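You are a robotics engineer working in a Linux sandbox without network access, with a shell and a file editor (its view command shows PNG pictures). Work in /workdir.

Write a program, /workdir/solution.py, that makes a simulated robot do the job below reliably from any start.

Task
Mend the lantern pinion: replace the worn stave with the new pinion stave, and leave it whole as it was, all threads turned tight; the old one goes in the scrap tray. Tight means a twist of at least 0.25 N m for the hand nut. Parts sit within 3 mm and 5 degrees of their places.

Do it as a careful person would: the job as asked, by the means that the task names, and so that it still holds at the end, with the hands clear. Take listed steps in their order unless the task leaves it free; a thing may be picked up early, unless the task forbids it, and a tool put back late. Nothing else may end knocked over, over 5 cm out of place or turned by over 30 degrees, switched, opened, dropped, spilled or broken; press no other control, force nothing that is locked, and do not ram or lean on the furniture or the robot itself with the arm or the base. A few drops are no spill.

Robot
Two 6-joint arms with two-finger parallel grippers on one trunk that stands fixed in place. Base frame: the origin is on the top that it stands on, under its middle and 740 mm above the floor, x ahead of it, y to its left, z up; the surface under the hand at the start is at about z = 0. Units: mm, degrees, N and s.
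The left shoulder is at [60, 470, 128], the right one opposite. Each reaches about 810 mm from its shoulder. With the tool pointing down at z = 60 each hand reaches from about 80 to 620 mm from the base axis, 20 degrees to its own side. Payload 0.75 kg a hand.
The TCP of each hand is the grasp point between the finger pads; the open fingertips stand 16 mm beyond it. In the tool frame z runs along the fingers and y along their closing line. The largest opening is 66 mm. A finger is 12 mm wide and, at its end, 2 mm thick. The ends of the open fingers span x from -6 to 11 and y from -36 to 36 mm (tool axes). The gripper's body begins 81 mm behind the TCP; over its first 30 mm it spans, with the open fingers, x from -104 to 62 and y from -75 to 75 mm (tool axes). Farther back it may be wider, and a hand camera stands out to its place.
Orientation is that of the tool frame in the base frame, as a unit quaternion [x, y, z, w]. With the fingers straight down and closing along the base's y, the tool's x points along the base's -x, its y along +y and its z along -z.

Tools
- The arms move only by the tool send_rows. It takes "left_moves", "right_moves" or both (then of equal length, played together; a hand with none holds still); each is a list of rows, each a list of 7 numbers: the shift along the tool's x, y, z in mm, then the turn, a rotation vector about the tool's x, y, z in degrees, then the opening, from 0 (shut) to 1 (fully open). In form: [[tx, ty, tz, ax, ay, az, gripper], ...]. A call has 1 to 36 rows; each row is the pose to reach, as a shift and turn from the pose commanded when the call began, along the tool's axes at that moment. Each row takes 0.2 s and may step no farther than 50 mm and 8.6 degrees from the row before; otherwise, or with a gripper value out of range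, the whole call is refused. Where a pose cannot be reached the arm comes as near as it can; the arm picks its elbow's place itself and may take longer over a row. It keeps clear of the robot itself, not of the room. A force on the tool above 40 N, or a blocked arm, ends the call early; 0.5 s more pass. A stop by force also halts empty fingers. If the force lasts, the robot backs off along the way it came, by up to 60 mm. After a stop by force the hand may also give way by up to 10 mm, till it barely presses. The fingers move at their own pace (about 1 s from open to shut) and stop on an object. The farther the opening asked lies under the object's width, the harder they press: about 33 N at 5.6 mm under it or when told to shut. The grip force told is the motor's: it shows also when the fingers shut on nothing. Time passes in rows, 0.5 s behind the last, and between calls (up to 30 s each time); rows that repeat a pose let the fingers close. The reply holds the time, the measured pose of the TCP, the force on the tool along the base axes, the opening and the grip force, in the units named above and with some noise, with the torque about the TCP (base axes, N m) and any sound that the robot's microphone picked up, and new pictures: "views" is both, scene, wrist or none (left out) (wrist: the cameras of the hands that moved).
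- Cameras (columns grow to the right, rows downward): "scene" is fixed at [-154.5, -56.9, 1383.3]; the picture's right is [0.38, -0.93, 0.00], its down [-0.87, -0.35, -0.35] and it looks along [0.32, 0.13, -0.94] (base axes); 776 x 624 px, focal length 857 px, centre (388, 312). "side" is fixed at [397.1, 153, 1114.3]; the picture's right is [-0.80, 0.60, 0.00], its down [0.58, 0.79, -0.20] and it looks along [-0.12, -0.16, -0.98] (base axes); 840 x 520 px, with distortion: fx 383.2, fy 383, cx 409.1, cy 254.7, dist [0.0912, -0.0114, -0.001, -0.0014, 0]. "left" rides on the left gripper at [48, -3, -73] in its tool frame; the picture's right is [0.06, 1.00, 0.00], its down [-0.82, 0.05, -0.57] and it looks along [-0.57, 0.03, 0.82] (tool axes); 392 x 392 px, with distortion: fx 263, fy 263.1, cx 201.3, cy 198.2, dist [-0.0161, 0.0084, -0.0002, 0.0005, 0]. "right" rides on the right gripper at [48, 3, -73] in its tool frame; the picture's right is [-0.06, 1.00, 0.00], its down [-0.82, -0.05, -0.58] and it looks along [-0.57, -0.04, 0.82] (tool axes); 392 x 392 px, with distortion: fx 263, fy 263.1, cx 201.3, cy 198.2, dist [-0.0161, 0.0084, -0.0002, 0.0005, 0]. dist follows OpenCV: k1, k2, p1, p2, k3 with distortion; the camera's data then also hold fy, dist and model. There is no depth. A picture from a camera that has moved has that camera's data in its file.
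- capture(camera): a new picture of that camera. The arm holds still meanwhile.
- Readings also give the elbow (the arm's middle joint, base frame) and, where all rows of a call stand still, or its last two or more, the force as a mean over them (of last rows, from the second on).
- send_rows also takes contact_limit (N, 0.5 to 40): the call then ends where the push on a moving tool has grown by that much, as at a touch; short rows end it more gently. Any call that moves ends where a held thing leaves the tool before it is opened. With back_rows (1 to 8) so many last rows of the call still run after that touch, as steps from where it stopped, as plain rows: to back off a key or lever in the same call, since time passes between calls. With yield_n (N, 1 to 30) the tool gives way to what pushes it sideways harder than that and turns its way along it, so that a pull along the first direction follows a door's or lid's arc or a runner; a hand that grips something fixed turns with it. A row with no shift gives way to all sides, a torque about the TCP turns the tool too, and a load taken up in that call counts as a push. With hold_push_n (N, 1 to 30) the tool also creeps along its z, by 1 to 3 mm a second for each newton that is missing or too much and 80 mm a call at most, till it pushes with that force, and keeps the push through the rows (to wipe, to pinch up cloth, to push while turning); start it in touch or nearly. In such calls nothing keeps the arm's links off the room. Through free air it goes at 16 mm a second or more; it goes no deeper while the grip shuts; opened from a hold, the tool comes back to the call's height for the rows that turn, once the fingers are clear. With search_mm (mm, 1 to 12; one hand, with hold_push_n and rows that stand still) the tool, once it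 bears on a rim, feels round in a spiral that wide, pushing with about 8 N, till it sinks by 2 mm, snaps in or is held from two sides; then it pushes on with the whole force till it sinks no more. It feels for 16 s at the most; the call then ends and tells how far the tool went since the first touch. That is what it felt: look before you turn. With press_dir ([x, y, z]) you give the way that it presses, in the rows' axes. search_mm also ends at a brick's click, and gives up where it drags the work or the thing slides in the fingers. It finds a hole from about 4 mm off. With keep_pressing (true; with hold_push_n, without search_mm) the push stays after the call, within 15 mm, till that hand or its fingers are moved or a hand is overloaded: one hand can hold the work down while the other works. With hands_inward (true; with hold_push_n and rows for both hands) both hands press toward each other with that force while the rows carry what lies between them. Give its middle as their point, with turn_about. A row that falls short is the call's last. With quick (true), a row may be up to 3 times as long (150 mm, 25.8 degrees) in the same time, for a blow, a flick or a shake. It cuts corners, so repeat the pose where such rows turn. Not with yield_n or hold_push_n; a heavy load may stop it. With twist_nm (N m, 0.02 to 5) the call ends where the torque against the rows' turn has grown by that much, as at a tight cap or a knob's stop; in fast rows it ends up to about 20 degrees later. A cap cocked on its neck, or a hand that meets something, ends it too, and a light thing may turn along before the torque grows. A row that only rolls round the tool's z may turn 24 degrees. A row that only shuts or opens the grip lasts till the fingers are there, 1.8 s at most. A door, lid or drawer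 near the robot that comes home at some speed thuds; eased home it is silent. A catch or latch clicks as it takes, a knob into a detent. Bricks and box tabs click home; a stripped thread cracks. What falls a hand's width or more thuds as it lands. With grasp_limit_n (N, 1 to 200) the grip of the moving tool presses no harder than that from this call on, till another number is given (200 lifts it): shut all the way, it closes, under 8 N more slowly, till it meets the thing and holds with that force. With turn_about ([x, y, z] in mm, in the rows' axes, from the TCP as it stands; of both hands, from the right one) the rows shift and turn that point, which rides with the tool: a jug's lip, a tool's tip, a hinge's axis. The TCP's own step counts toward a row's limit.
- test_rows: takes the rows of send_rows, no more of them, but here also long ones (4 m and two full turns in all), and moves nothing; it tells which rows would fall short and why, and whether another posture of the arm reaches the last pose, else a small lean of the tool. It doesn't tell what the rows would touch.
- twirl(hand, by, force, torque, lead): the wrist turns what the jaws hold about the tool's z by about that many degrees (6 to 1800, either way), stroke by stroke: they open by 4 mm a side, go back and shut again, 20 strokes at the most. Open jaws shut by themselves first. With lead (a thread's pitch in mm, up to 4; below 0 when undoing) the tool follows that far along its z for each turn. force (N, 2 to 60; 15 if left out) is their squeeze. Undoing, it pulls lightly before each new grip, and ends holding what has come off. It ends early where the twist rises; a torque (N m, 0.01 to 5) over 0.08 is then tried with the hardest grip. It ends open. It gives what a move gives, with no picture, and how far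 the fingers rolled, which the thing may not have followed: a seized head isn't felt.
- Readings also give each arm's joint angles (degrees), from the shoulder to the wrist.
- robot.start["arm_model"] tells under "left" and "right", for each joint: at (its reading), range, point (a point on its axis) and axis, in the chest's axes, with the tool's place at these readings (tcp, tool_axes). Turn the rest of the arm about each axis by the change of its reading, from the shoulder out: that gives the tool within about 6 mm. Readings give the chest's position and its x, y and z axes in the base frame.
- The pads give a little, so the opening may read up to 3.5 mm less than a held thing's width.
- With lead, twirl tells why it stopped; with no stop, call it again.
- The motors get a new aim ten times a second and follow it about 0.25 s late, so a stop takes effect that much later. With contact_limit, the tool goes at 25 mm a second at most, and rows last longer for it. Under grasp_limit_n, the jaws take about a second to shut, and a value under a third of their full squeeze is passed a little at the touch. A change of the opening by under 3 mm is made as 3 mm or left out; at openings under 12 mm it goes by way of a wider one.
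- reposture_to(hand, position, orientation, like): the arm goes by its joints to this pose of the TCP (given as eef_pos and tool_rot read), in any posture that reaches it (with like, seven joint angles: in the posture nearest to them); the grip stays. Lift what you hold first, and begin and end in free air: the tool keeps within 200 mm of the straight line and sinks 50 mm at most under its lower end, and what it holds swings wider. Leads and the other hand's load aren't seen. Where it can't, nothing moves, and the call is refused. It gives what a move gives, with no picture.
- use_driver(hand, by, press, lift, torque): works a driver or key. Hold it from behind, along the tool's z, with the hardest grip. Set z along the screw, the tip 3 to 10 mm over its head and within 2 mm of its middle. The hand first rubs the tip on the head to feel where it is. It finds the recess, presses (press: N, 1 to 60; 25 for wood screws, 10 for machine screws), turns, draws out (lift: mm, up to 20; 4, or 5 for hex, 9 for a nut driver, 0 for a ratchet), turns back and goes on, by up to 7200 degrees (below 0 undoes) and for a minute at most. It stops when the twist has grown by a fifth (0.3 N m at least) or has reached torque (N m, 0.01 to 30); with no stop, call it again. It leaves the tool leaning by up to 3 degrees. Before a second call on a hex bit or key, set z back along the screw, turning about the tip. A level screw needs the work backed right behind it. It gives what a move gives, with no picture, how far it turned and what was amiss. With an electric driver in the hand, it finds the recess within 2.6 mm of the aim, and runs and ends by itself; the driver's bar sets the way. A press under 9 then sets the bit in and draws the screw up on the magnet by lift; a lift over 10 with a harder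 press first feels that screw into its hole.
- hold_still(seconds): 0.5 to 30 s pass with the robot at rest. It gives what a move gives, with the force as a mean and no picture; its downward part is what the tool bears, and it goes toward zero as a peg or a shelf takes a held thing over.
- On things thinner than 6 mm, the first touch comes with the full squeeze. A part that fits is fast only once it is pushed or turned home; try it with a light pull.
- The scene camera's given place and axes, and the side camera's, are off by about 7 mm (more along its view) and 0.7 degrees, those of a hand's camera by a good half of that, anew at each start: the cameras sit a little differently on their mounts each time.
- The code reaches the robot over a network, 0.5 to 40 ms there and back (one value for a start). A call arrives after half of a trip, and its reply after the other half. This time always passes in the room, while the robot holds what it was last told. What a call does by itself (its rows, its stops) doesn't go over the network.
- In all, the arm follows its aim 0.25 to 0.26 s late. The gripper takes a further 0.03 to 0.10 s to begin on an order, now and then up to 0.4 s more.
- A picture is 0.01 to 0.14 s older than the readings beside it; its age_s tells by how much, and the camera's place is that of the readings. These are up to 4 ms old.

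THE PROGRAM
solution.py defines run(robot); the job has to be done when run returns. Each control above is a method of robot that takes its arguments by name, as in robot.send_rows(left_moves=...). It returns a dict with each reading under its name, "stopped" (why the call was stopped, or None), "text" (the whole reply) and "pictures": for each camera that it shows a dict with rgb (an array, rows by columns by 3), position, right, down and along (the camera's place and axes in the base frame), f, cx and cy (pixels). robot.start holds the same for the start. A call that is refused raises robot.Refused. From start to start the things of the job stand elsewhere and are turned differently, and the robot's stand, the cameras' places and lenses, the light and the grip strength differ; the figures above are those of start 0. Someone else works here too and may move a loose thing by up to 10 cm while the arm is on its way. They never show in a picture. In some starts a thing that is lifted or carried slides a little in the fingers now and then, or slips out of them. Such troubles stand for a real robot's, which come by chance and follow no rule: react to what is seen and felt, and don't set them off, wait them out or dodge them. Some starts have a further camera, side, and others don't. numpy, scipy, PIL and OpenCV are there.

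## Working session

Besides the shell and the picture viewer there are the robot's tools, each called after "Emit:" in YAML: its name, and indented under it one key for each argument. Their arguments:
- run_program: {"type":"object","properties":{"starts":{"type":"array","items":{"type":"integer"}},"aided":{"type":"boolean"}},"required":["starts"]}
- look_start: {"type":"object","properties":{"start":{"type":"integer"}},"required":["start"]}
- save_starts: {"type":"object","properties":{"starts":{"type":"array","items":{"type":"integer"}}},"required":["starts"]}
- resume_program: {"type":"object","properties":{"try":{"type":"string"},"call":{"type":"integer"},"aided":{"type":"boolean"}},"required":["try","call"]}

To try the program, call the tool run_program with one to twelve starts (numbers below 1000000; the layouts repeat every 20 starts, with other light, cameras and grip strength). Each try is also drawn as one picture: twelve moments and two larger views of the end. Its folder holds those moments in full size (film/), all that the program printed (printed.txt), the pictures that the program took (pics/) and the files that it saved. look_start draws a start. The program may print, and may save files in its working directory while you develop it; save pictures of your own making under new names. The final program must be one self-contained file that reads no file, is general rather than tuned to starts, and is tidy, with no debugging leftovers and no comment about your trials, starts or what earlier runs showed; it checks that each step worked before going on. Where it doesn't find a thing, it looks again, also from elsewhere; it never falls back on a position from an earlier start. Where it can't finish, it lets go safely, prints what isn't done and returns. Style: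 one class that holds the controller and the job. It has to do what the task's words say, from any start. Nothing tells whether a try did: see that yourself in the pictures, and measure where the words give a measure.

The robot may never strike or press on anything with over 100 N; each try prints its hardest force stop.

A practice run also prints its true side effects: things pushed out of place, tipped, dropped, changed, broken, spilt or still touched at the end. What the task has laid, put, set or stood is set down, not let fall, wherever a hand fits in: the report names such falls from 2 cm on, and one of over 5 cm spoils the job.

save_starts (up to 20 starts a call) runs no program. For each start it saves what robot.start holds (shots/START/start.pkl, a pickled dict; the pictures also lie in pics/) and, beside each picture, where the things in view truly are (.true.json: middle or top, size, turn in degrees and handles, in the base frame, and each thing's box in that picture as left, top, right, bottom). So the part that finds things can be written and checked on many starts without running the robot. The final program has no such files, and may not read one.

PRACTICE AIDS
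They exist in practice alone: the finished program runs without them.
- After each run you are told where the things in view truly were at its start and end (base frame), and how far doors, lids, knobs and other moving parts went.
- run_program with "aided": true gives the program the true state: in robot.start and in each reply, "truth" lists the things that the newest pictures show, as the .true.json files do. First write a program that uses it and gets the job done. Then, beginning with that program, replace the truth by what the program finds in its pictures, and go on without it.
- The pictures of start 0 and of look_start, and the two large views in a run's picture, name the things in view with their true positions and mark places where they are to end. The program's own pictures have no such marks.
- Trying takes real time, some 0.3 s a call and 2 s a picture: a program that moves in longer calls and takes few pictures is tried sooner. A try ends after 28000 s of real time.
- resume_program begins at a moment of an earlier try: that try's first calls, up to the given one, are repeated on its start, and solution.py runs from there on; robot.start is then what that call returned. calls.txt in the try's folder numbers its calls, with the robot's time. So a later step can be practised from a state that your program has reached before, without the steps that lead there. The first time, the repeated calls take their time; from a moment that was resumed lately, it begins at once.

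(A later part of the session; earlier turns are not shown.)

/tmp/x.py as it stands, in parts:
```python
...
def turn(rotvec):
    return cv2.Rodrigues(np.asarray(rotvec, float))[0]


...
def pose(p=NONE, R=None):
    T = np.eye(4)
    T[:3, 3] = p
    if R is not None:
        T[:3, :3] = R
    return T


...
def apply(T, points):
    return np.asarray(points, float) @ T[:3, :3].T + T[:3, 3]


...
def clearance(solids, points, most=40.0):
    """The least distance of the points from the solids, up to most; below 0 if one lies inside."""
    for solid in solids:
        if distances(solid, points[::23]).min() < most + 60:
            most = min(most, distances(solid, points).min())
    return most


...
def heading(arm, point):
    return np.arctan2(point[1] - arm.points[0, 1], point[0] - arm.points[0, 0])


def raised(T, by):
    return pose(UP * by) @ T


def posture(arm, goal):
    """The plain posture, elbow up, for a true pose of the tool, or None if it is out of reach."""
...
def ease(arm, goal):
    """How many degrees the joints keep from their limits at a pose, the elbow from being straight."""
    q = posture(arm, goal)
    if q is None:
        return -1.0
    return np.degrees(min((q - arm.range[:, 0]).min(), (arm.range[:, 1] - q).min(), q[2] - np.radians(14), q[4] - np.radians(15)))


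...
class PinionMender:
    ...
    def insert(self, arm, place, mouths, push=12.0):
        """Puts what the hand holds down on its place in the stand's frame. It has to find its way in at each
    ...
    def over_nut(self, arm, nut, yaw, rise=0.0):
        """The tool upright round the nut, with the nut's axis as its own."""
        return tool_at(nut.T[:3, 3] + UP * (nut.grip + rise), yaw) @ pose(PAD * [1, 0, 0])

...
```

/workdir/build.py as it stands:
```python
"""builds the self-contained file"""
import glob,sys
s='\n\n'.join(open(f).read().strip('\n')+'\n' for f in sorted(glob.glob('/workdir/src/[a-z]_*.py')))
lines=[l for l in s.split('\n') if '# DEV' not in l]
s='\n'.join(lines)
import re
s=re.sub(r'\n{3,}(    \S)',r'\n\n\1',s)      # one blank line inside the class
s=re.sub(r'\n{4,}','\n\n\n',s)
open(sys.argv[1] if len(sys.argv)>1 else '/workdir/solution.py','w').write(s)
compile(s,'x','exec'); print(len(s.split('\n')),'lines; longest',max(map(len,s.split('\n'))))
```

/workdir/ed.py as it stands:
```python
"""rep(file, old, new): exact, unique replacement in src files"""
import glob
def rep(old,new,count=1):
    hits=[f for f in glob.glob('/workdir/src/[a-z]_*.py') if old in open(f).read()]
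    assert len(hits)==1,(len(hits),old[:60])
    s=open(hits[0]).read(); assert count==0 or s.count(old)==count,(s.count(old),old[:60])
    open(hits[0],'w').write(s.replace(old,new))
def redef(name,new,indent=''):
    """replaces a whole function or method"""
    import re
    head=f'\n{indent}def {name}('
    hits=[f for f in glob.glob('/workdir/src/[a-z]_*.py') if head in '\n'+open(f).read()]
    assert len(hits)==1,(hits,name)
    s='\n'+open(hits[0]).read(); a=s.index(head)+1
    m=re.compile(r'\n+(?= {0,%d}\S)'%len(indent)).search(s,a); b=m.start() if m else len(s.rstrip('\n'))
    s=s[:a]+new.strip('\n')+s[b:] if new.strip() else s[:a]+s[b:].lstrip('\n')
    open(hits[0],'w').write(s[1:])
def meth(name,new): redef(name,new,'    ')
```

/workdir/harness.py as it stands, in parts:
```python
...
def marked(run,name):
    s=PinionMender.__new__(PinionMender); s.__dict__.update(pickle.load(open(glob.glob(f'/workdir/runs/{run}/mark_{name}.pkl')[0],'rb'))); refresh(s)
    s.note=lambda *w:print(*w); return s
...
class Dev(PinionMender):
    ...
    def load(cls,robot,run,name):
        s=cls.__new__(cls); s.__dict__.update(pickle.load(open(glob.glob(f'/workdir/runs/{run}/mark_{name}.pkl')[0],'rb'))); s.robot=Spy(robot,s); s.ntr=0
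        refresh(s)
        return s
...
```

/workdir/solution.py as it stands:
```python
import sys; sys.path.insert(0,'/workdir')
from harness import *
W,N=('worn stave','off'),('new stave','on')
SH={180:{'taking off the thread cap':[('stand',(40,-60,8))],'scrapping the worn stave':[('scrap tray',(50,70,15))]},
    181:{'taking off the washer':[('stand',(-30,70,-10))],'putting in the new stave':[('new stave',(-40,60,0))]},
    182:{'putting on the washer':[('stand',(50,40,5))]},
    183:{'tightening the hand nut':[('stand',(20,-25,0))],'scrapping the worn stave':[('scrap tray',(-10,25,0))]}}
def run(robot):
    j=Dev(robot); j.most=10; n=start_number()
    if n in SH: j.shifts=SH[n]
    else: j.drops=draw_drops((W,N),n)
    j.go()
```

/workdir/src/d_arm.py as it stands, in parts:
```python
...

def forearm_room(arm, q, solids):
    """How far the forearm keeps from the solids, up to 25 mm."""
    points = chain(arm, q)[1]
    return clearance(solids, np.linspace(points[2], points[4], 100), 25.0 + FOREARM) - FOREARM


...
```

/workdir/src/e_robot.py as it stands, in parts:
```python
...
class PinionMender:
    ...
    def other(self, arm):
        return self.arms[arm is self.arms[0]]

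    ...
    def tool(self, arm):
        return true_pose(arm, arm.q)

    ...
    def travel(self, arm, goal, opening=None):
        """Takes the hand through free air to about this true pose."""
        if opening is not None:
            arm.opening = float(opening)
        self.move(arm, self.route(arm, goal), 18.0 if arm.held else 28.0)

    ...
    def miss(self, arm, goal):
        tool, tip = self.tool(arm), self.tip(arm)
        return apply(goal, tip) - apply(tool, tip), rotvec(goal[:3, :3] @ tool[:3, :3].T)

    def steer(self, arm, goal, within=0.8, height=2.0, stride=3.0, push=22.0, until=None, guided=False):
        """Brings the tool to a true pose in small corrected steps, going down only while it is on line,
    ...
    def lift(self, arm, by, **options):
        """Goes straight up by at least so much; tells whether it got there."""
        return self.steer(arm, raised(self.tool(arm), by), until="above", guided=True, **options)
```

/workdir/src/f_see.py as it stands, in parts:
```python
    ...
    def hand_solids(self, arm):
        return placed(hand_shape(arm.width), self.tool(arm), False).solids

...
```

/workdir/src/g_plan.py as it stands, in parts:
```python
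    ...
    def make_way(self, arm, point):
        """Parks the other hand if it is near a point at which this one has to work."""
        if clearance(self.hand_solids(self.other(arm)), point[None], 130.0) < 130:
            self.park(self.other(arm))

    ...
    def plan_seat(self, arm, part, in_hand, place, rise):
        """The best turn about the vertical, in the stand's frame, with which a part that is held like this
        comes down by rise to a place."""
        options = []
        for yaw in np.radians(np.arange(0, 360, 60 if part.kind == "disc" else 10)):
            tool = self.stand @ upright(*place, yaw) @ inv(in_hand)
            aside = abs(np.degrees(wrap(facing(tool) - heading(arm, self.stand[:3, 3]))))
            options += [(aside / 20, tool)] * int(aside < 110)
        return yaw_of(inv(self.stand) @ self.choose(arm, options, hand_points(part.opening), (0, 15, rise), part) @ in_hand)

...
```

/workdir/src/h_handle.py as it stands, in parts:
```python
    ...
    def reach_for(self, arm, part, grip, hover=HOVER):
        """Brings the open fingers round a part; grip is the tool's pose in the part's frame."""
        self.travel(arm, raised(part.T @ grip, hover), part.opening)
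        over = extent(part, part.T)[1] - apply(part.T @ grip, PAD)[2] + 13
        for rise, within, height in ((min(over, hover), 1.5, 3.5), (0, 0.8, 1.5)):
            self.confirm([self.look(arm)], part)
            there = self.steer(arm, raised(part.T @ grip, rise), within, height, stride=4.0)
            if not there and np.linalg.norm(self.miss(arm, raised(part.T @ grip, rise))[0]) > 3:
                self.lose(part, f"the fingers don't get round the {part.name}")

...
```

```bash
cd /workdir && cp -r src old/src_034 && cat > /tmp/e1.py <<'E'
import sys; sys.path.insert(0,'/workdir')
from ed import *
rep('''        if clearance(self.hand_solids(self.other(arm)), point[None], 130.0) < 130:
''','''        if clearance(self.hand_solids(self.other(arm)), point + np.outer([0, 90, 180], UP), 130.0) < 130:
''')
rep('''        """Parks the other hand if it is near a point at which this one has to work."""''',
    '''        """Parks the other hand if it is near or over a point at which this one has to work."""''')
rep('''        """The best turn about the vertical, in the stand's frame, with which a part that is held like this
        comes down by rise to a place."""
''','''        """The best turn about the vertical, in the stand's frame, with which a part that is held like this
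        comes down by rise to a place. The disc rather goes back as it was."""
''')
rep('''            options += [(aside / 20, tool)] * int(aside < 110)
''','''            options += [(aside / 20 + 3 * (part.kind == "disc" and yaw > 0), tool)] * int(aside < 110)
''')
rep('''def forearm_room(arm, q, solids):''','''def unstretched(arm, goal):
    """A pose of the tool, leaned outward about the pads if the arm would otherwise be all but straight."""
    pads, across = pose(apply(goal, PAD)), turn(UP * heading(arm, goal[:3, 3]))[:, 1]
    for lean in np.radians([0, 3, 6, 9, 12]):
        T = pads @ pose(NONE, turn(-lean * across)) @ inv(pads) @ goal
        q = posture(arm, T)
        if q is not None and q[2] > np.radians(28):
            return T
    return goal


def forearm_room(arm, q, solids):''')
rep('''        """Goes straight up by at least so much; tells whether it got there."""
        return self.steer(arm, raised(self.tool(arm), by), until="above", guided=True, **options)''',
'''        """Goes straight up by at least so much."""
        goal = raised(self.tool(arm), by)
        self.steer(arm, goal if arm.held else unstretched(arm, goal), until="above", guided=True, **options)''')
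rep('''        self.travel(arm, raised(part.T @ grip, hover), part.opening)
''','''        self.travel(arm, unstretched(arm, raised(part.T @ grip, hover)), part.opening)
''')
rep('''            there = self.steer(arm, raised(part.T @ grip, rise), within, height, stride=4.0)
            if not there and np.linalg.norm(self.miss(arm, raised(part.T @ grip, rise))[0]) > 3:
''','''            goal = unstretched(arm, raised(part.T @ grip, rise)) if rise else part.T @ grip
            if not self.steer(arm, goal, within, height, stride=4.0) and np.linalg.norm(self.miss(arm, goal)[0]) > 3:
''')
E
python3 /tmp/e1.py; grep -n "self.lift(" src/*.py | cut -c1-140; cat > t29.py <<'E'
from harness import *
s=marked('034_start181','12'); a=s.main; nut=s.parts['hand nut']
for rise in (0,20,26,45,60):
  for roll in (0,130,-150):
    T=s.over_nut(a,nut,heading(a,nut.T[:3,3])+np.radians(roll),rise); U=unstretched(a,T); q=posture(a,U)
    print(rise,roll,round(ease(a,T),1),np.degrees(gap(T,U)[3:]).round(1),None if q is None else np.degrees(q).round())
print(np.degrees(a.range))
E
python3 t29.py
```

```text
src/h_handle.py:30:        self.lift(arm, HOVER if T is None else extent(part, T)[1] - apply(self.tool(arm), PAD)[2] + 20, stride=5.0)
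src/h_handle.py:60:            self.lift(arm, HOVER, stride=5.0)
src/h_handle.py:98:                self.lift(arm, mouths[0] - mouth + 15)
src/h_handle.py:192:                            self.lift(arm, 18, stride=4.0)
src/h_handle.py:196:        self.lift(arm, 18, stride=4.0)
src/h_handle.py:209:        self.lift(arm, 18, stride=4.0)
src/i_job.py:302:                self.lift(arm, 35, stride=5.0)
0 0 18.1 [0. 0. 0.] [ 66.  41.  32.  -4. 106.   3.]
0 130 18.8 [0. 0. 0.] [  66.   41.   33.   -4.  106. -127.]
0 -150 18.7 [0. 0. 0.] [ 66.  41.  33.  -4. 106. 153.]
20 0 1.7 [-0. -3.  0.] [ 66.  39.  32.  -4. 105.   3.]
20 130 3.4 [ 2.3  1.9 -0. ] [  66.   38.   33.   -4.  105. -127.]
20 -150 3.2 [-1.5  2.6 -0. ] [ 66.  38.  33.  -4. 105. 153.]
26 0 -1.0 [-0. -3.  0.] [ 66.  40.  29.  -4. 107.   3.]
26 130 -1.0 [ 2.3  1.9 -0. ] [  66.   40.   30.   -4.  107. -127.]
26 -150 -1.0 [-1.5  2.6 -0. ] [ 66.  40.  29.  -4. 107. 153.]
45 0 -1.0 [-0. -6.  0.] [ 66.  38.  28.  -4. 107.   3.]
45 130 -1.0 [ 4.6  3.9 -0. ] [  66.   38.   29.   -4.  106. -127.]
45 -150 -1.0 [-3.   5.2  0. ] [ 66.  38.  29.  -4. 106. 153.]
60 0 -1.0 [-0. -9.  0.] [ 66.  36.  30.  -4. 105.   3.]
60 130 -1.0 [ 6.9  5.8 -0. ] [  66.   35.   31.   -4.  104. -127.]
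60 -150 -1.0 [-4.5  7.8  0. ] [ 66.  35.  31.  -4. 104. 153.]
[[-175.  175.]
 [-104.   70.]
 [   2.  178.]
 [-175.  175.]
 [-105.  126.]
 [-175.  175.]]
```

```bash
cd /workdir && cat dev_solution.py && cp dev_solution.py solution.py && python3 build.py /tmp/x.py && python3 -m pyflakes /tmp/x.py 2>&1 | head
```

```text
import sys; sys.path.insert(0,'/workdir')
from harness import *
def run(robot):
    Dev(robot).go()
2021 lines; longest 139
python3.13: No module named pyflakes
```

Emit:
run_program:
  starts: [219,213,210,214,200,201,202,203,204,205,206,239]
  aided: false

```text
start 219: the program ran to its end; ended at 1351 s after 1112 calls; force stops 1, the hardest at 40 N; side effects: none; picture: runs/035_start219/film.png
truly, at the start (base frame, mm): pinion stave middle [300.0, -195.0, 55.0], turned -90.0 degrees; pinion stave middle [290.0, -31.0, 104.0], turned -90.0 degrees; pinion stave middle [326.0, -11.0, 104.0], turned -90.0 degrees; pinion stave middle [326.0, 30.0, 104.0], turned -90.0 degrees; pinion stave middle [290.0, 51.0, 104.0], turned -90.0 degrees; pinion stave middle [254.0, 30.0, 104.0], turned -90.0 degrees; top disc middle [290.0, 10.0, 151.0], turned -90.0 degrees; thick washer middle [290.0, 10.0, 172.0], turned -90.0 degrees; hand nut middle [290.0, 10.0, 185.0], turned -90.0 degrees; thread cap middle [290.0, 10.0, 206.0], turned -90.0 degrees; worn stave middle [254.0, -11.0, 104.0], turned -90.0 degrees; scrap tray top [260.0, 280.0, 16.0], turned -90.0 degrees; scrap tray middle [260.0, 280.0, 28.0], turned -90.0 degrees; pinion leaflet middle [635.0, 284.0, 133.0], turned -90.0 degrees
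truly, at the end (base frame, mm): pinion stave middle [254.0, -10.0, 104.0], turned -76.0 degrees; pinion stave middle [289.0, -31.0, 104.0], turned -90.0 degrees; pinion stave middle [325.0, -10.0, 104.0], turned -90.0 degrees; pinion stave middle [325.0, 31.0, 104.0], turned -90.0 degrees; pinion stave middle [289.0, 52.0, 104.0], turned -90.0 degrees; pinion stave middle [254.0, 31.0, 104.0], turned -90.0 degrees; top disc middle [289.0, 10.0, 151.0], turned -90.0 degrees; thick washer middle [289.0, 12.0, 172.0], turned -89.0 degrees; hand nut middle [290.0, 11.0, 185.0], turned 46.0 degrees; thread cap middle [290.0, 11.0, 206.0], turned -174.0 degrees; worn stave middle [257.0, 286.0, 25.0], turned 180.0 degrees; scrap tray top [260.0, 280.0, 16.0], turned -90.0 degrees; scrap tray middle [260.0, 280.0, 28.0], turned -90.0 degrees; pinion leaflet middle [635.0, 284.0, 133.0], turned -90.0 degrees
the thread cap isn't where it was. | The pinion is mended.

start 213: the program ran to its end; ended at 1348 s after 1125 calls; force stops 1, the hardest at 40 N; side effects: none; picture: runs/035_start213/film.png
truly, at the start (base frame, mm): pinion stave middle [300.0, -145.0, 55.0], turned -90.0 degrees; pinion stave middle [290.0, 19.0, 104.0], turned -90.0 degrees; pinion stave middle [326.0, 39.0, 104.0], turned -90.0 degrees; pinion stave middle [326.0, 80.0, 104.0], turned -90.0 degrees; pinion stave middle [290.0, 101.0, 104.0], turned -90.0 degrees; pinion stave middle [254.0, 80.0, 104.0], turned -90.0 degrees; top disc middle [290.0, 60.0, 151.0], turned -90.0 degrees; thick washer middle [290.0, 60.0, 172.0], turned -90.0 degrees; hand nut middle [290.0, 60.0, 185.0], turned -90.0 degrees; thread cap middle [290.0, 60.0, 206.0], turned -90.0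 degrees; worn stave middle [254.0, 39.0, 104.0], turned -90.0 degrees; scrap tray top [260.0, 330.0, 16.0], turned -90.0 degrees; scrap tray middle [260.0, 330.0, 28.0], turned -90.0 degrees; pinion stand middle [290.0, 60.0, 109.0], turned -90.0 degrees; pinion repair board middle [345.0, 60.0, 12.0], turned -90.0 degrees
truly, at the end (base frame, mm): pinion stave middle [253.0, 40.0, 104.0], turned -75.0 degrees; pinion stave middle [289.0, 20.0, 104.0], turned -90.0 degrees; pinion stave middle [324.0, 40.0, 104.0], turned -90.0 degrees; pinion stave middle [325.0, 81.0, 104.0], turned -91.0 degrees; pinion stave middle [289.0, 102.0, 104.0], turned -90.0 degrees; pinion stave middle [254.0, 82.0, 104.0], turned -91.0 degrees; top disc middle [289.0, 61.0, 151.0], turned -91.0 degrees; thick washer middle [289.0, 61.0, 172.0], turned -126.0 degrees; hand nut middle [289.0, 61.0, 185.0], turned -158.0 degrees; thread cap middle [289.0, 61.0, 206.0], turned -81.0 degrees; worn stave middle [259.0, 330.0, 25.0], turned 0.0 degrees; scrap tray top [260.0, 329.0, 16.0], turned -90.0 degrees; scrap tray middle [260.0, 329.0, 28.0], turned -90.0 degrees; pinion leaflet middle [635.0, 332.0, 133.0], turned -90.0 degrees
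The pinion is mended.

start 210: the program ran to its end; ended at 1241 s after 1016 calls; force stops 0; side effects: none; picture: runs/035_start210/film.png
truly, at the start (base frame, mm): pinion stave middle [300.0, -295.0, 55.0], turned -90.0 degrees; pinion stave middle [290.0, -131.0, 104.0], turned -90.0 degrees; pinion stave middle [326.0, -110.0, 104.0], turned -90.0 degrees; pinion stave middle [326.0, -69.0, 104.0], turned -90.0 degrees; pinion stave middle [290.0, -49.0, 104.0], turned -90.0 degrees; pinion stave middle [255.0, -69.0, 104.0], turned -90.0 degrees; top disc middle [290.0, -90.0, 151.0], turned -90.0 degrees; thick washer middle [290.0, -90.0, 172.0], turned -90.0 degrees; hand nut middle [290.0, -90.0, 185.0], turned -90.0 degrees; thread cap middle [290.0, -90.0, 206.0], turned -90.0 degrees; worn stave middle [255.0, -110.0, 104.0], turned -90.0 degrees; scrap tray top [260.0, 180.0, 16.0], turned -90.0 degrees; pinion stand middle [290.0, -90.0, 109.0], turned -90.0 degrees; pinion repair board middle [345.0, -90.0, 12.0], turned -90.0 degrees; scrap tray middle [260.0, 180.0, 28.0], turned -90.0 degrees
truly, at the end (base frame, mm): pinion stave middle [255.0, -111.0, 104.0], turned -73.0 degrees; pinion stave middle [290.0, -131.0, 104.0], turned -90.0 degrees; pinion stave middle [325.0, -111.0, 104.0], turned -90.0 degrees; pinion stave middle [325.0, -70.0, 104.0], turned -90.0 degrees; pinion stave middle [290.0, -49.0, 104.0], turned -90.0 degrees; pinion stave middle [254.0, -69.0, 104.0], turned -90.0 degrees; top disc middle [290.0, -90.0, 151.0], turned -90.0 degrees; thick washer middle [289.0, -89.0, 172.0], turned -100.0 degrees; hand nut middle [290.0, -90.0, 185.0], turned 146.0 degrees; thread cap middle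 [290.0, -90.0, 206.0], turned -100.0 degrees; worn stave middle [258.0, 180.0, 25.0], turned -15.0 degrees; scrap tray top [260.0, 180.0, 16.0], turned -90.0 degrees; scrap tray middle [260.0, 180.0, 28.0], turned -90.0 degrees
The pinion is mended.

start 214: the program ran to its end; ended at 1325 s after 986 calls; force stops 0; side effects: none; picture: runs/035_start214/film.png
truly, at the start (base frame, mm): pinion stave middle [300.0, -295.0, 55.0], turned -90.0 degrees; pinion stave middle [290.0, -131.0, 104.0], turned -90.0 degrees; pinion stave middle [326.0, -110.0, 104.0], turned -90.0 degrees; pinion stave middle [326.0, -69.0, 104.0], turned -90.0 degrees; pinion stave middle [290.0, -49.0, 104.0], turned -90.0 degrees; pinion stave middle [255.0, -69.0, 104.0], turned -90.0 degrees; top disc middle [290.0, -90.0, 151.0], turned -90.0 degrees; thick washer middle [290.0, -90.0, 172.0], turned -90.0 degrees; hand nut middle [290.0, -90.0, 185.0], turned -90.0 degrees; thread cap middle [290.0, -90.0, 206.0], turned -90.0 degrees; worn stave middle [255.0, -110.0, 104.0], turned -90.0 degrees; scrap tray top [260.0, 180.0, 16.0], turned -90.0 degrees; pinion stand middle [290.0, -90.0, 109.0], turned -90.0 degrees; pinion repair board middle [345.0, -90.0, 12.0], turned -90.0 degrees
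truly, at the end (base frame, mm): pinion stave middle [254.0, -110.0, 104.0], turned -75.0 degrees; pinion stave middle [290.0, -131.0, 104.0], turned -90.0 degrees; pinion stave middle [325.0, -110.0, 104.0], turned -90.0 degrees; pinion stave middle [325.0, -69.0, 104.0], turned -90.0 degrees; pinion stave middle [290.0, -49.0, 104.0], turned -90.0 degrees; pinion stave middle [254.0, -69.0, 104.0], turned -90.0 degrees; top disc middle [290.0, -89.0, 151.0], turned -90.0 degrees; thick washer middle [290.0, -90.0, 172.0], turned -100.0 degrees; hand nut middle [290.0, -90.0, 185.0], turned -138.0 degrees; thread cap middle [290.0, -90.0, 206.0], turned -99.0 degrees; worn stave middle [255.0, 178.0, 24.0], turned -13.0 degrees; scrap tray top [260.0, 180.0, 16.0], turned -90.0 degrees; scrap tray middle [260.0, 180.0, 28.0], turned -90.0 degrees
the hand nut isn't where it was. | The pinion is mended.

start 200: the program ran to its end; ended at 1277 s after 1005 calls; force stops 0; side effects: none; picture: runs/035_start200/film.png
truly, at the start (base frame, mm): pinion stave middle [300.0, -245.0, 55.0], turned -90.0 degrees; pinion stave middle [290.0, -81.0, 104.0], turned -90.0 degrees; pinion stave middle [326.0, -61.0, 104.0], turned -90.0 degrees; pinion stave middle [326.0, -20.0, 104.0], turned -90.0 degrees; pinion stave middle [290.0, 1.0, 104.0], turned -90.0 degrees; pinion stave middle [254.0, -20.0, 104.0], turned -90.0 degrees; top disc middle [290.0, -40.0, 151.0], turned -90.0 degrees; thick washer middle [290.0, -40.0, 172.0], turned -90.0 degrees; hand nut middle [290.0, -40.0, 185.0], turned -90.0 degrees; thread cap middle [290.0, -40.0, 206.0], turned -90.0 degrees; worn stave middle [254.0, -61.0, 104.0], turned -90.0 degrees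; scrap tray top [260.0, 230.0, 16.0], turned -90.0 degrees; scrap tray middle [260.0, 230.0, 28.0], turned -90.0 degrees
truly, at the end (base frame, mm): pinion stave middle [253.0, -63.0, 104.0], turned -74.0 degrees; pinion stave middle [288.0, -84.0, 104.0], turned -90.0 degrees; pinion stave middle [324.0, -63.0, 104.0], turned -90.0 degrees; pinion stave middle [324.0, -22.0, 104.0], turned -90.0 degrees; pinion stave middle [288.0, -2.0, 104.0], turned -90.0 degrees; pinion stave middle [253.0, -22.0, 104.0], turned -90.0 degrees; top disc middle [288.0, -42.0, 151.0], turned -90.0 degrees; thick washer middle [287.0, -43.0, 172.0], turned -100.0 degrees; hand nut middle [289.0, -43.0, 185.0], turned 158.0 degrees; thread cap middle [289.0, -43.0, 206.0], turned -49.0 degrees; worn stave middle [258.0, 230.0, 25.0], turned 180.0 degrees; scrap tray top [260.0, 230.0, 16.0], turned -90.0 degrees; scrap tray middle [260.0, 230.0, 28.0], turned -90.0 degrees; pinion leaflet middle [643.0, 222.0, 133.0], turned -90.0 degrees
The pinion is mended.

start 201: the program ran to its end; ended at 1242 s after 1001 calls; force stops 0; side effects: none; picture: runs/035_start201/film.png
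truly, at the start (base frame, mm): pinion stave middle [300.0, -245.0, 55.0], turned -90.0 degrees; pinion stave middle [290.0, -81.0, 104.0], turned -90.0 degrees; pinion stave middle [326.0, -60.0, 104.0], turned -90.0 degrees; pinion stave middle [326.0, -19.0, 104.0], turned -90.0 degrees; pinion stave middle [290.0, 1.0, 104.0], turned -90.0 degrees; pinion stave middle [255.0, -19.0, 104.0], turned -90.0 degrees; top disc middle [290.0, -40.0, 151.0], turned -90.0 degrees; thick washer middle [290.0, -40.0, 172.0], turned -90.0 degrees; hand nut middle [290.0, -40.0, 185.0], turned -90.0 degrees; thread cap middle [290.0, -40.0, 206.0], turned -90.0 degrees; worn stave middle [255.0, -60.0, 104.0], turned -90.0 degrees; scrap tray top [260.0, 230.0, 16.0], turned -90.0 degrees; pinion stand middle [290.0, -40.0, 109.0], turned -90.0 degrees; pinion repair board middle [345.0, -40.0, 12.0], turned -90.0 degrees; scrap tray middle [260.0, 230.0, 28.0], turned -90.0 degrees
truly, at the end (base frame, mm): pinion stave middle [254.0, -60.0, 104.0], turned -73.0 degrees; pinion stave middle [290.0, -81.0, 104.0], turned -90.0 degrees; pinion stave middle [325.0, -60.0, 104.0], turned -90.0 degrees; pinion stave middle [325.0, -19.0, 104.0], turned -90.0 degrees; pinion stave middle [290.0, 1.0, 104.0], turned -90.0 degrees; pinion stave middle [254.0, -19.0, 104.0], turned -90.0 degrees; top disc middle [290.0, -39.0, 151.0], turned -90.0 degrees; thick washer middle [290.0, -39.0, 172.0], turned -90.0 degrees; hand nut middle [290.0, -40.0, 185.0], turned 163.0 degrees; thread cap middle [290.0, -40.0, 206.0], turned -89.0 degrees; worn stave middle [259.0, 232.0, 25.0], turned 180.0 degrees; scrap tray top [260.0, 230.0, 16.0], turned -90.0 degrees; scrap tray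 middle [260.0, 230.0, 28.0], turned -90.0 degrees
The pinion is mended.

start 202: the program ran to its end; ended at 1260 s after 986 calls; force stops 1, the hardest at 40 N; side effects: none; picture: runs/035_start202/film.png
truly, at the start (base frame, mm): pinion stave middle [300.0, -245.0, 55.0], turned -90.0 degrees; pinion stave middle [290.0, -81.0, 104.0], turned -90.0 degrees; pinion stave middle [326.0, -61.0, 104.0], turned -90.0 degrees; pinion stave middle [326.0, -20.0, 104.0], turned -90.0 degrees; pinion stave middle [290.0, 1.0, 104.0], turned -90.0 degrees; pinion stave middle [254.0, -20.0, 104.0], turned -90.0 degrees; top disc middle [290.0, -40.0, 151.0], turned -90.0 degrees; thick washer middle [290.0, -40.0, 172.0], turned -90.0 degrees; hand nut middle [290.0, -40.0, 185.0], turned -90.0 degrees; thread cap middle [290.0, -40.0, 206.0], turned -90.0 degrees; worn stave middle [254.0, -61.0, 104.0], turned -90.0 degrees; scrap tray top [260.0, 230.0, 16.0], turned -90.0 degrees; pinion stand middle [290.0, -40.0, 109.0], turned -90.0 degrees; scrap tray middle [260.0, 230.0, 28.0], turned -90.0 degrees; pinion repair board middle [345.0, -40.0, 12.0], turned -90.0 degrees
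truly, at the end (base frame, mm): pinion stave middle [254.0, -62.0, 104.0], turned -73.0 degrees; pinion stave middle [289.0, -82.0, 104.0], turned -89.0 degrees; pinion stave middle [325.0, -61.0, 104.0], turned -89.0 degrees; pinion stave middle [324.0, -20.0, 104.0], turned -89.0 degrees; pinion stave middle [289.0, 0.0, 104.0], turned -90.0 degrees; pinion stave middle [253.0, -21.0, 104.0], turned -89.0 degrees; top disc middle [289.0, -41.0, 151.0], turned -89.0 degrees; thick washer middle [289.0, -41.0, 172.0], turned -100.0 degrees; hand nut middle [289.0, -41.0, 185.0], turned 150.0 degrees; thread cap middle [289.0, -41.0, 206.0], turned -97.0 degrees; worn stave middle [259.0, 230.0, 25.0], turned 0.0 degrees; scrap tray top [260.0, 230.0, 16.0], turned -90.0 degrees; scrap tray middle [260.0, 230.0, 28.0], turned -90.0 degrees
The pinion is mended.

start 203: the program ran to its end; ended at 1271 s after 1024 calls; force stops 0; side effects: none; picture: runs/035_start203/film.png
truly, at the start (base frame, mm): pinion stave middle [300.0, -245.0, 55.0], turned -90.0 degrees; pinion stave middle [290.0, -81.0, 104.0], turned -90.0 degrees; pinion stave middle [326.0, -61.0, 104.0], turned -90.0 degrees; pinion stave middle [326.0, -20.0, 104.0], turned -90.0 degrees; pinion stave middle [290.0, 1.0, 104.0], turned -90.0 degrees; pinion stave middle [254.0, -20.0, 104.0], turned -90.0 degrees; top disc middle [290.0, -40.0, 151.0], turned -90.0 degrees; thick washer middle [290.0, -40.0, 172.0], turned -90.0 degrees; hand nut middle [290.0, -40.0, 185.0], turned -90.0 degrees; thread cap middle [290.0, -40.0, 206.0], turned -90.0 degrees; worn stave middle [254.0, -61.0, 104.0], turned -90.0 degrees; scrap tray top [260.0, 230.0, 16.0], turned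 -90.0 degrees; pinion stand middle [290.0, -40.0, 109.0], turned -90.0 degrees; pinion repair board middle [345.0, -40.0, 12.0], turned -90.0 degrees; scrap tray middle [260.0, 230.0, 28.0], turned -90.0 degrees
truly, at the end (base frame, mm): pinion stave middle [255.0, -59.0, 104.0], turned -73.0 degrees; pinion stave middle [291.0, -80.0, 104.0], turned -90.0 degrees; pinion stave middle [326.0, -59.0, 104.0], turned -89.0 degrees; pinion stave middle [325.0, -18.0, 104.0], turned -89.0 degrees; pinion stave middle [290.0, 2.0, 104.0], turned -89.0 degrees; pinion stave middle [254.0, -19.0, 104.0], turned -89.0 degrees; top disc middle [290.0, -39.0, 151.0], turned -89.0 degrees; thick washer middle [289.0, -39.0, 172.0], turned -100.0 degrees; hand nut middle [290.0, -39.0, 185.0], turned 140.0 degrees; thread cap middle [290.0, -39.0, 206.0], turned -98.0 degrees; worn stave middle [265.0, 230.0, 24.0], turned 3.0 degrees; scrap tray top [260.0, 230.0, 16.0], turned -90.0 degrees; scrap tray middle [260.0, 230.0, 28.0], turned -90.0 degrees
The pinion is mended.

start 204: the program ran to its end; ended at 1408 s after 1101 calls; force stops 0; side effects: none; picture: runs/035_start204/film.png
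truly, at the start (base frame, mm): pinion stave middle [300.0, -245.0, 55.0], turned -90.0 degrees; pinion stave middle [290.0, -81.0, 104.0], turned -90.0 degrees; pinion stave middle [326.0, -60.0, 104.0], turned -90.0 degrees; pinion stave middle [326.0, -19.0, 104.0], turned -90.0 degrees; pinion stave middle [290.0, 1.0, 104.0], turned -90.0 degrees; pinion stave middle [255.0, -19.0, 104.0], turned -90.0 degrees; top disc middle [290.0, -40.0, 151.0], turned -90.0 degrees; thick washer middle [290.0, -40.0, 172.0], turned -90.0 degrees; hand nut middle [290.0, -40.0, 185.0], turned -90.0 degrees; thread cap middle [290.0, -40.0, 206.0], turned -90.0 degrees; worn stave middle [255.0, -60.0, 104.0], turned -90.0 degrees; scrap tray top [260.0, 230.0, 16.0], turned -90.0 degrees; pinion stand middle [290.0, -40.0, 109.0], turned -90.0 degrees; pinion repair board middle [345.0, -40.0, 12.0], turned -90.0 degrees; scrap tray middle [260.0, 230.0, 28.0], turned -90.0 degrees
truly, at the end (base frame, mm): pinion stave middle [254.0, -61.0, 104.0], turned -74.0 degrees; pinion stave middle [289.0, -82.0, 104.0], turned -90.0 degrees; pinion stave middle [324.0, -61.0, 104.0], turned -90.0 degrees; pinion stave middle [324.0, -20.0, 104.0], turned -90.0 degrees; pinion stave middle [289.0, 0.0, 104.0], turned -90.0 degrees; pinion stave middle [253.0, -20.0, 104.0], turned -89.0 degrees; top disc middle [289.0, -40.0, 151.0], turned -90.0 degrees; thick washer middle [289.0, -42.0, 172.0], turned -91.0 degrees; hand nut middle [289.0, -41.0, 185.0], turned 161.0 degrees; thread cap middle [289.0, -41.0, 206.0], turned -141.0 degrees; worn stave middle [262.0, 232.0, 25.0], turned 180.0 degrees; scrap tray top [260.0, 230.0, 16.0], turned -90.0 degrees; scrap tray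 middle [260.0, 230.0, 28.0], turned -90.0 degrees; pinion leaflet middle [638.0, 219.0, 133.0], turned -91.0 degrees
truly, parts that move: yellow gift box front wall turns from 90 (shut) to 0 (open) degrees: -0 at the start, -0 to -0 on the way, -0 at the end
something is in the way of the top disc. | The pinion is mended.

start 205: the program ran to its end; ended at 1237 s after 987 calls; force stops 0; side effects: none; picture: runs/035_start205/film.png
truly, at the start (base frame, mm): pinion stave middle [300.0, -245.0, 55.0], turned -90.0 degrees; pinion stave middle [290.0, -81.0, 104.0], turned -90.0 degrees; pinion stave middle [326.0, -61.0, 104.0], turned -90.0 degrees; pinion stave middle [326.0, -20.0, 104.0], turned -90.0 degrees; pinion stave middle [290.0, 1.0, 104.0], turned -90.0 degrees; pinion stave middle [254.0, -20.0, 104.0], turned -90.0 degrees; top disc middle [290.0, -40.0, 151.0], turned -90.0 degrees; thick washer middle [290.0, -40.0, 172.0], turned -90.0 degrees; hand nut middle [290.0, -40.0, 185.0], turned -90.0 degrees; thread cap middle [290.0, -40.0, 206.0], turned -90.0 degrees; worn stave middle [254.0, -61.0, 104.0], turned -90.0 degrees; scrap tray top [260.0, 230.0, 16.0], turned -90.0 degrees; scrap tray middle [260.0, 230.0, 28.0], turned -90.0 degrees
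truly, at the end (base frame, mm): pinion stave middle [254.0, -61.0, 104.0], turned -74.0 degrees; pinion stave middle [290.0, -81.0, 104.0], turned -90.0 degrees; pinion stave middle [325.0, -60.0, 104.0], turned -90.0 degrees; pinion stave middle [325.0, -19.0, 104.0], turned -90.0 degrees; pinion stave middle [290.0, 1.0, 104.0], turned -90.0 degrees; pinion stave middle [254.0, -20.0, 104.0], turned -90.0 degrees; top disc middle [290.0, -40.0, 151.0], turned -90.0 degrees; thick washer middle [289.0, -41.0, 172.0], turned -100.0 degrees; hand nut middle [290.0, -40.0, 185.0], turned 146.0 degrees; thread cap middle [290.0, -40.0, 206.0], turned -98.0 degrees; worn stave middle [259.0, 231.0, 25.0], turned 180.0 degrees; scrap tray top [260.0, 230.0, 16.0], turned -90.0 degrees; scrap tray middle [260.0, 230.0, 28.0], turned -90.0 degrees
truly, parts that move: yellow gift box front wall turns from 90 (shut) to 0 (open) degrees: -0 at the start, -0 to -0 on the way, -0 at the end
The pinion is mended.

start 206: the program ran to its end; ended at 1273 s after 999 calls; force stops 0; side effects: none; picture: runs/035_start206/film.png
truly, at the start (base frame, mm): pinion stave middle [300.0, -245.0, 55.0], turned -90.0 degrees; pinion stave middle [290.0, -81.0, 104.0], turned -90.0 degrees; pinion stave middle [326.0, -61.0, 104.0], turned -90.0 degrees; pinion stave middle [326.0, -20.0, 104.0], turned -90.0 degrees; pinion stave middle [290.0, 1.0, 104.0], turned -90.0 degrees; pinion stave middle [254.0, -20.0, 104.0], turned -90.0 degrees; top disc middle [290.0, -40.0, 151.0], turned -90.0 degrees; thick washer middle [290.0, -40.0, 172.0], turned -90.0 degrees; hand nut middle [290.0, -40.0, 185.0], turned -90.0 degrees; thread cap middle [290.0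, -40.0, 206.0], turned -90.0 degrees; worn stave middle [254.0, -61.0, 104.0], turned -90.0 degrees; scrap tray top [260.0, 230.0, 16.0], turned -90.0 degrees; pinion stand middle [290.0, -40.0, 109.0], turned -90.0 degrees; pinion repair board middle [345.0, -40.0, 12.0], turned -90.0 degrees; scrap tray middle [260.0, 230.0, 28.0], turned -90.0 degrees
truly, at the end (base frame, mm): pinion stave middle [254.0, -61.0, 104.0], turned -75.0 degrees; pinion stave middle [290.0, -81.0, 104.0], turned -90.0 degrees; pinion stave middle [325.0, -61.0, 104.0], turned -90.0 degrees; pinion stave middle [325.0, -20.0, 104.0], turned -90.0 degrees; pinion stave middle [290.0, 1.0, 104.0], turned -90.0 degrees; pinion stave middle [254.0, -20.0, 104.0], turned -90.0 degrees; top disc middle [290.0, -40.0, 151.0], turned -90.0 degrees; thick washer middle [290.0, -41.0, 172.0], turned -101.0 degrees; hand nut middle [290.0, -40.0, 185.0], turned -144.0 degrees; thread cap middle [290.0, -40.0, 206.0], turned -66.0 degrees; worn stave middle [262.0, 232.0, 25.0], turned 180.0 degrees; scrap tray top [260.0, 230.0, 16.0], turned -90.0 degrees; scrap tray middle [260.0, 230.0, 28.0], turned -90.0 degrees
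the thread cap isn't where it was. | The pinion is mended.

start 239: the program ran to its end; ended at 1343 s after 1096 calls; force stops 0; side effects: none; picture: runs/035_start239/film.png
truly, at the start (base frame, mm): pinion stave middle [300.0, -195.0, 55.0], turned -90.0 degrees; pinion stave middle [290.0, -31.0, 104.0], turned -90.0 degrees; pinion stave middle [326.0, -11.0, 104.0], turned -90.0 degrees; pinion stave middle [326.0, 30.0, 104.0], turned -90.0 degrees; pinion stave middle [290.0, 51.0, 104.0], turned -90.0 degrees; pinion stave middle [254.0, 30.0, 104.0], turned -90.0 degrees; top disc middle [290.0, 10.0, 151.0], turned -90.0 degrees; thick washer middle [290.0, 10.0, 172.0], turned -90.0 degrees; hand nut middle [290.0, 10.0, 185.0], turned -90.0 degrees; thread cap middle [290.0, 10.0, 206.0], turned -90.0 degrees; worn stave middle [254.0, -11.0, 104.0], turned -90.0 degrees; scrap tray top [260.0, 280.0, 16.0], turned -90.0 degrees; scrap tray middle [260.0, 280.0, 28.0], turned -90.0 degrees; pinion leaflet middle [635.0, 284.0, 133.0], turned -90.0 degrees
truly, at the end (base frame, mm): pinion stave middle [254.0, -10.0, 104.0], turned -79.0 degrees; pinion stave middle [289.0, -31.0, 104.0], turned -90.0 degrees; pinion stave middle [325.0, -10.0, 104.0], turned -90.0 degrees; pinion stave middle [325.0, 31.0, 104.0], turned -90.0 degrees; pinion stave middle [289.0, 51.0, 104.0], turned -90.0 degrees; pinion stave middle [254.0, 31.0, 104.0], turned -90.0 degrees; top disc middle [289.0, 10.0, 151.0], turned -90.0 degrees; thick washer middle [289.0, 10.0, 172.0], turned -90.0 degrees; hand nut middle [290.0, 11.0, 185.0], turned 82.0 degrees; thread cap middle [290.0, 11.0, 206.0], turned -91.0 degrees; worn stave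 middle [258.0, 281.0, 25.0], turned 180.0 degrees; scrap tray top [260.0, 280.0, 16.0], turned -90.0 degrees; scrap tray middle [260.0, 280.0, 28.0], turned -90.0 degrees; pinion leaflet middle [635.0, 284.0, 133.0], turned -90.0 degrees
The pinion is mended.
```

```bash
cd /workdir && ls runs | tail -13 && for s in 219 214 204 206; do echo "== $s"; grep -n "TROUBLE\|found\|SAID" runs/035_start$s/log.txt | cut -c1-170; done
```

```text
034_start193
035_start200
035_start201
035_start202
035_start203
035_start204
035_start205
035_start206
035_start210
035_start213
035_start214
035_start219
035_start239
== 219
42:[20 54s] found new stave False [   0.     0.     1.   297.6 -198.4   12. ]
53:[24 72s] found scrap tray False [  0.    0.    1.  257.3 278.3  11.7]
77:[42 97s] SAID send_rows {'views': 'none'} heard: pop
545:[443 606s] found worn stave False [  0.    1.    0.  255.2 240.7  26.7]
556:[447 631s] found scrap tray False [  0.    0.    1.  259.1 277.3  10.4]
1126:[922 1146s] SAID send_rows {'views': 'none', 'twist_nm': 0.12} stopped in row 10 (left hand): the torque grew by the amount asked; the commanded pose is now the meas
1150:[938 1168s] TROUBLE the thread cap isn't where it was
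1180:[953 1186s] found thread cap False [  0.    0.    1.  394.7 112.8  11.5]
1348:[1095 1323s] SAID send_rows {'views': 'none'} stops so far: 1, the hardest at 40 N | stopped in row 5 (left hand): the force on the tool passed its limit at 40 N (th
1350:[1096 1325s] SAID send_rows {'views': 'none'} stops so far: 1, the hardest at 40 N
1351:[1097 1326s] SAID send_rows {'views': 'none'} stops so far: 1, the hardest at 40 N
1353:[1098 1328s] SAID send_rows {'views': 'none'} stops so far: 1, the hardest at 40 N
1354:[1099 1329s] SAID send_rows {'views': 'none'} heard: snap | stops so far: 1, the hardest at 40 N
1357:[1100 1330s] SAID send_rows {'views': 'none'} stops so far: 1, the hardest at 40 N
1358:[1101 1331s] SAID send_rows {'views': 'none'} stops so far: 1, the hardest at 40 N
1360:[1102 1332s] SAID send_rows {'views': 'none'} stops so far: 1, the hardest at 40 N
1362:[1103 1333s] SAID send_rows {'views': 'none'} stops so far: 1, the hardest at 40 N
1364:[1104 1334s] SAID send_rows {'views': 'none'} stops so far: 1, the hardest at 40 N
1366:[1105 1334s] SAID send_rows {'views': 'none'} stops so far: 1, the hardest at 40 N
1368:[1106 1335s] SAID send_rows {'views': 'none'} stops so far: 1, the hardest at 40 N
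1370:[1107 1336s] SAID send_rows {'views': 'none'} stops so far: 1, the hardest at 40 N
1372:[1108 1337s] SAID send_rows {'views': 'none'} stops so far: 1, the hardest at 40 N
1379:[1111 1339s] SAID send_rows {'views': 'none'} stops so far: 1, the hardest at 40 N
1382:[1112 1346s] SAID send_rows {'views': 'none'} stops so far: 1, the hardest at 40 N
== 214
42:[20 54s] found new stave False [   0.     0.     1.   294.9 -294.1   11.9]
53:[24 74s] found scrap tray False [  0.    0.    1.  253.4 182.2  11.7]
76:[41 93s] SAID send_rows {'views': 'none'} heard: pop
550:[435 663s] found worn stave False [  0.2   1.    0.  239.4 136.8  24.6]
561:[439 687s] found scrap tray False [  0.    0.    1.  255.2 181.9  11.3]
933:[726 980s] TROUBLE the hand nut isn't where it was
960:[740 1008s] found hand nut False [   0.     0.     1.   279.1 -235.5   12. ]
1125:[889 1212s] SAID send_rows {'views': 'none', 'twist_nm': 0.12} stopped in row 11 (right hand): the torque grew by the amount asked; the commanded pose is now the mea
1226:[973 1302s] SAID send_rows {'views': 'none'} heard: snap
== 204
42:[20 55s] found new stave False [   0.     0.     1.   296.1 -244.    11.8]
53:[24 75s] found scrap tray False [  0.    0.    1.  255.1 232.4  11.5]
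78:[43 96s] SAID send_rows {'views': 'none'} heard: pop
440:[351 499s] found hand nut False [   0.     0.     1.   415.4 -176.    11.5]
443:[352 511s] TROUBLE something is in the way of the top disc
581:[456 676s] found worn stave False [  0.    1.    0.  258.2 188.9  22.9]
592:[460 701s] found scrap tray False [  0.    0.    1.  266.1 233.   12. ]
1239:[1002 1293s] SAID send_rows {'views': 'none', 'twist_nm': 0.12} stopped in row 12 (right hand): the torque grew by the amount asked; the commanded pose is now the me
1345:[1089 1384s] SAID send_rows {'views': 'none'} heard: snap
== 206
42:[20 55s] found new stave False [   0.     0.     1.   300.5 -247.1   11.8]
53:[24 75s] found scrap tray False [  0.    0.    1.  258.6 229.7  11.8]
77:[42 95s] SAID send_rows {'views': 'none'} heard: pop
540:[437 600s] found worn stave False [  0.    1.    0.  260.7 186.4  24.6]
551:[441 628s] found scrap tray False [  0.    0.    1.  256.9 231.6  13. ]
1088:[884 1138s] SAID send_rows {'views': 'none', 'twist_nm': 0.12} stopped in row 11 (right hand): the torque grew by the amount asked; the commanded pose is now the mea
1121:[909 1171s] TROUBLE the thread cap isn't where it was
1151:[924 1188s] found thread cap False [   0.     0.     1.   233.4 -178.6   11.5]
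1230:[986 1250s] SAID send_rows {'views': 'none'} heard: snap
```

View /workdir/runs/035_start204/film.png

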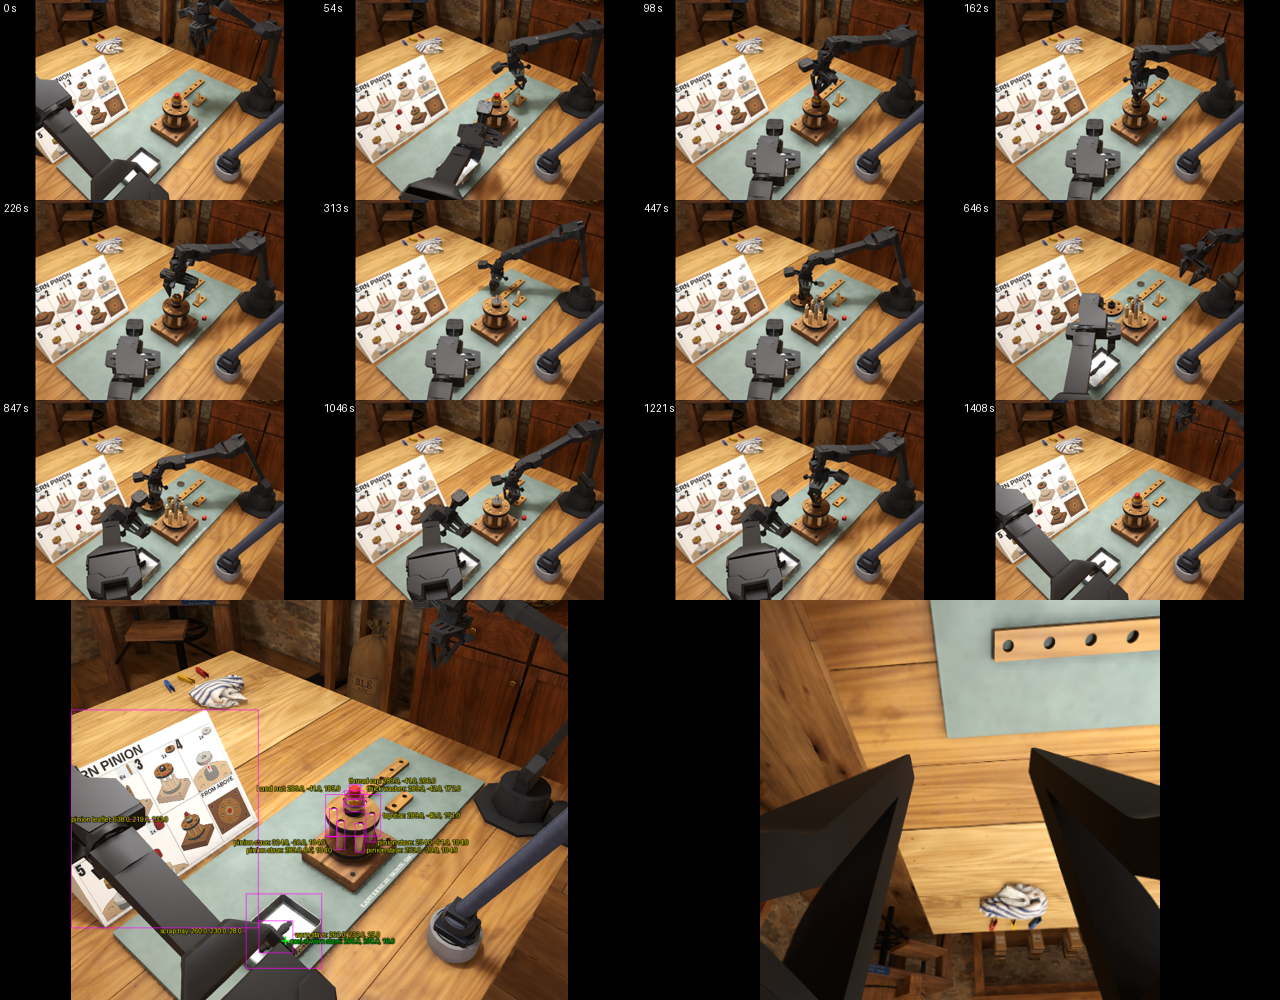

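```bash
cd /workdir && cat > t30.py <<'E'
import pickle,glob,sys,numpy as np
from scipy.spatial.transform import Rotation as R
np.set_printoptions(precision=2,suppress=True,linewidth=220)
for d in sorted(glob.glob(f'runs/{sys.argv[1]}_start*')):
    f=open(d+'/raw.pkl','rb'); L=[]
    while True:
        try: L.append(pickle.load(f))
        except EOFError: break
    ks=[k for k,x in enumerate(L) if 'twist_nm' in x[2]]
    k=ks[-1]; hand=[h for h in('left','right') if h+'_moves' in L[k][2]][0]
    def tw(x): return -np.array(x[3][hand+'_moment'])@R.from_quat(x[3][hand+'_tool_rot']).as_matrix()[:,2]
    free=[tw(x) for x in L[ks[0]-60:k] if hand+'_moves' in x[2] and x[2][hand+'_moves'][-1][5]>30 and x[2][hand+'_moves'][-1][6]==0]
    seq=[];roll=[]
    for x in L[k:]:
        m=x[2].get(hand+'_moves')
        if not m or m[-1][6]>0: break
        seq.append(tw(x)); roll.append(x[3][hand+'_joint angles'][6])
    print(d[-8:],hand,'free',np.array(free)[-4:],'max',round(max(seq),2),'over free',round(max(seq)-np.max(free),2),'seq',np.array(seq),'roll',np.round(np.array(roll)-roll[0],1)[-2])
E
python3 t30.py 035
```

```text
start200 right free [0.05 0.13 0.03 0.09] max 0.53 over free 0.4 seq [-0.05  0.24  0.29  0.33  0.42  0.38  0.44  0.43  0.46  0.43  0.5   0.53 -0.13] roll 14.1
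start201 right free [0.11 0.03 0.08 0.07] max 0.54 over free 0.43 seq [-0.09  0.12  0.37  0.39  0.43  0.46  0.48  0.48  0.54 -0.15] roll 9.2
start202 right free [0.11 0.05 0.07 0.08] max 0.52 over free 0.42 seq [-0.09  0.27  0.29  0.3   0.32  0.4   0.35  0.41  0.46  0.52 -0.04] roll 11.1
start203 right free [0.07 0.06 0.06 0.06] max 0.57 over free 0.46 seq [-0.11  0.28  0.28  0.34  0.38  0.42  0.38  0.44  0.42  0.48  0.5   0.48  0.51  0.57 -0.1 ] roll 16.6
start204 right free [0.08 0.05 0.09 0.13] max 0.59 over free 0.46 seq [-0.1   0.14  0.38  0.38  0.38  0.47  0.47  0.47  0.59 -0.12] roll 9.2
start205 right free [0.07 0.1  0.07 0.11] max 0.57 over free 0.46 seq [-0.12  0.14  0.29  0.35  0.41  0.46  0.46  0.45  0.51  0.57 -0.05] roll 10.8
start206 right free [0.06 0.09 0.06 0.11] max 0.56 over free 0.44 seq [-0.16  0.12  0.28  0.3   0.31  0.35  0.39  0.39  0.38  0.43  0.44  0.41  0.48  0.5   0.56 -0.15] roll 18.1
start210 right free [0.05 0.07 0.05 0.11] max 0.58 over free 0.47 seq [-0.17  0.21  0.38  0.33  0.36  0.42  0.46  0.47  0.5   0.58 -0.07] roll 10.8
start213 left free [ 0.08  0.08  0.07 -0.07] max 0.52 over free 0.42 seq [ 0.42  0.35  0.38  0.4   0.4   0.4   0.41  0.43  0.46  0.52 -0.05] roll -12.8
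start214 right free [0.07 0.06 0.14 0.06] max 0.56 over free 0.42 seq [-0.12  0.24  0.3   0.36  0.4   0.42  0.45  0.48  0.56 -0.12] roll 9.2
start219 left free [0.09 0.08 0.1  0.09] max 0.55 over free 0.45 seq [-0.15  0.3   0.35  0.33  0.43  0.45  0.55 -0.11] roll -6.5
start239 left free [0.1  0.04 0.08 0.06] max 0.52 over free 0.4 seq [-0.05  0.28  0.28  0.35  0.36  0.36  0.42  0.42  0.47  0.44  0.51  0.5   0.52 -0.08] roll -15.4
```

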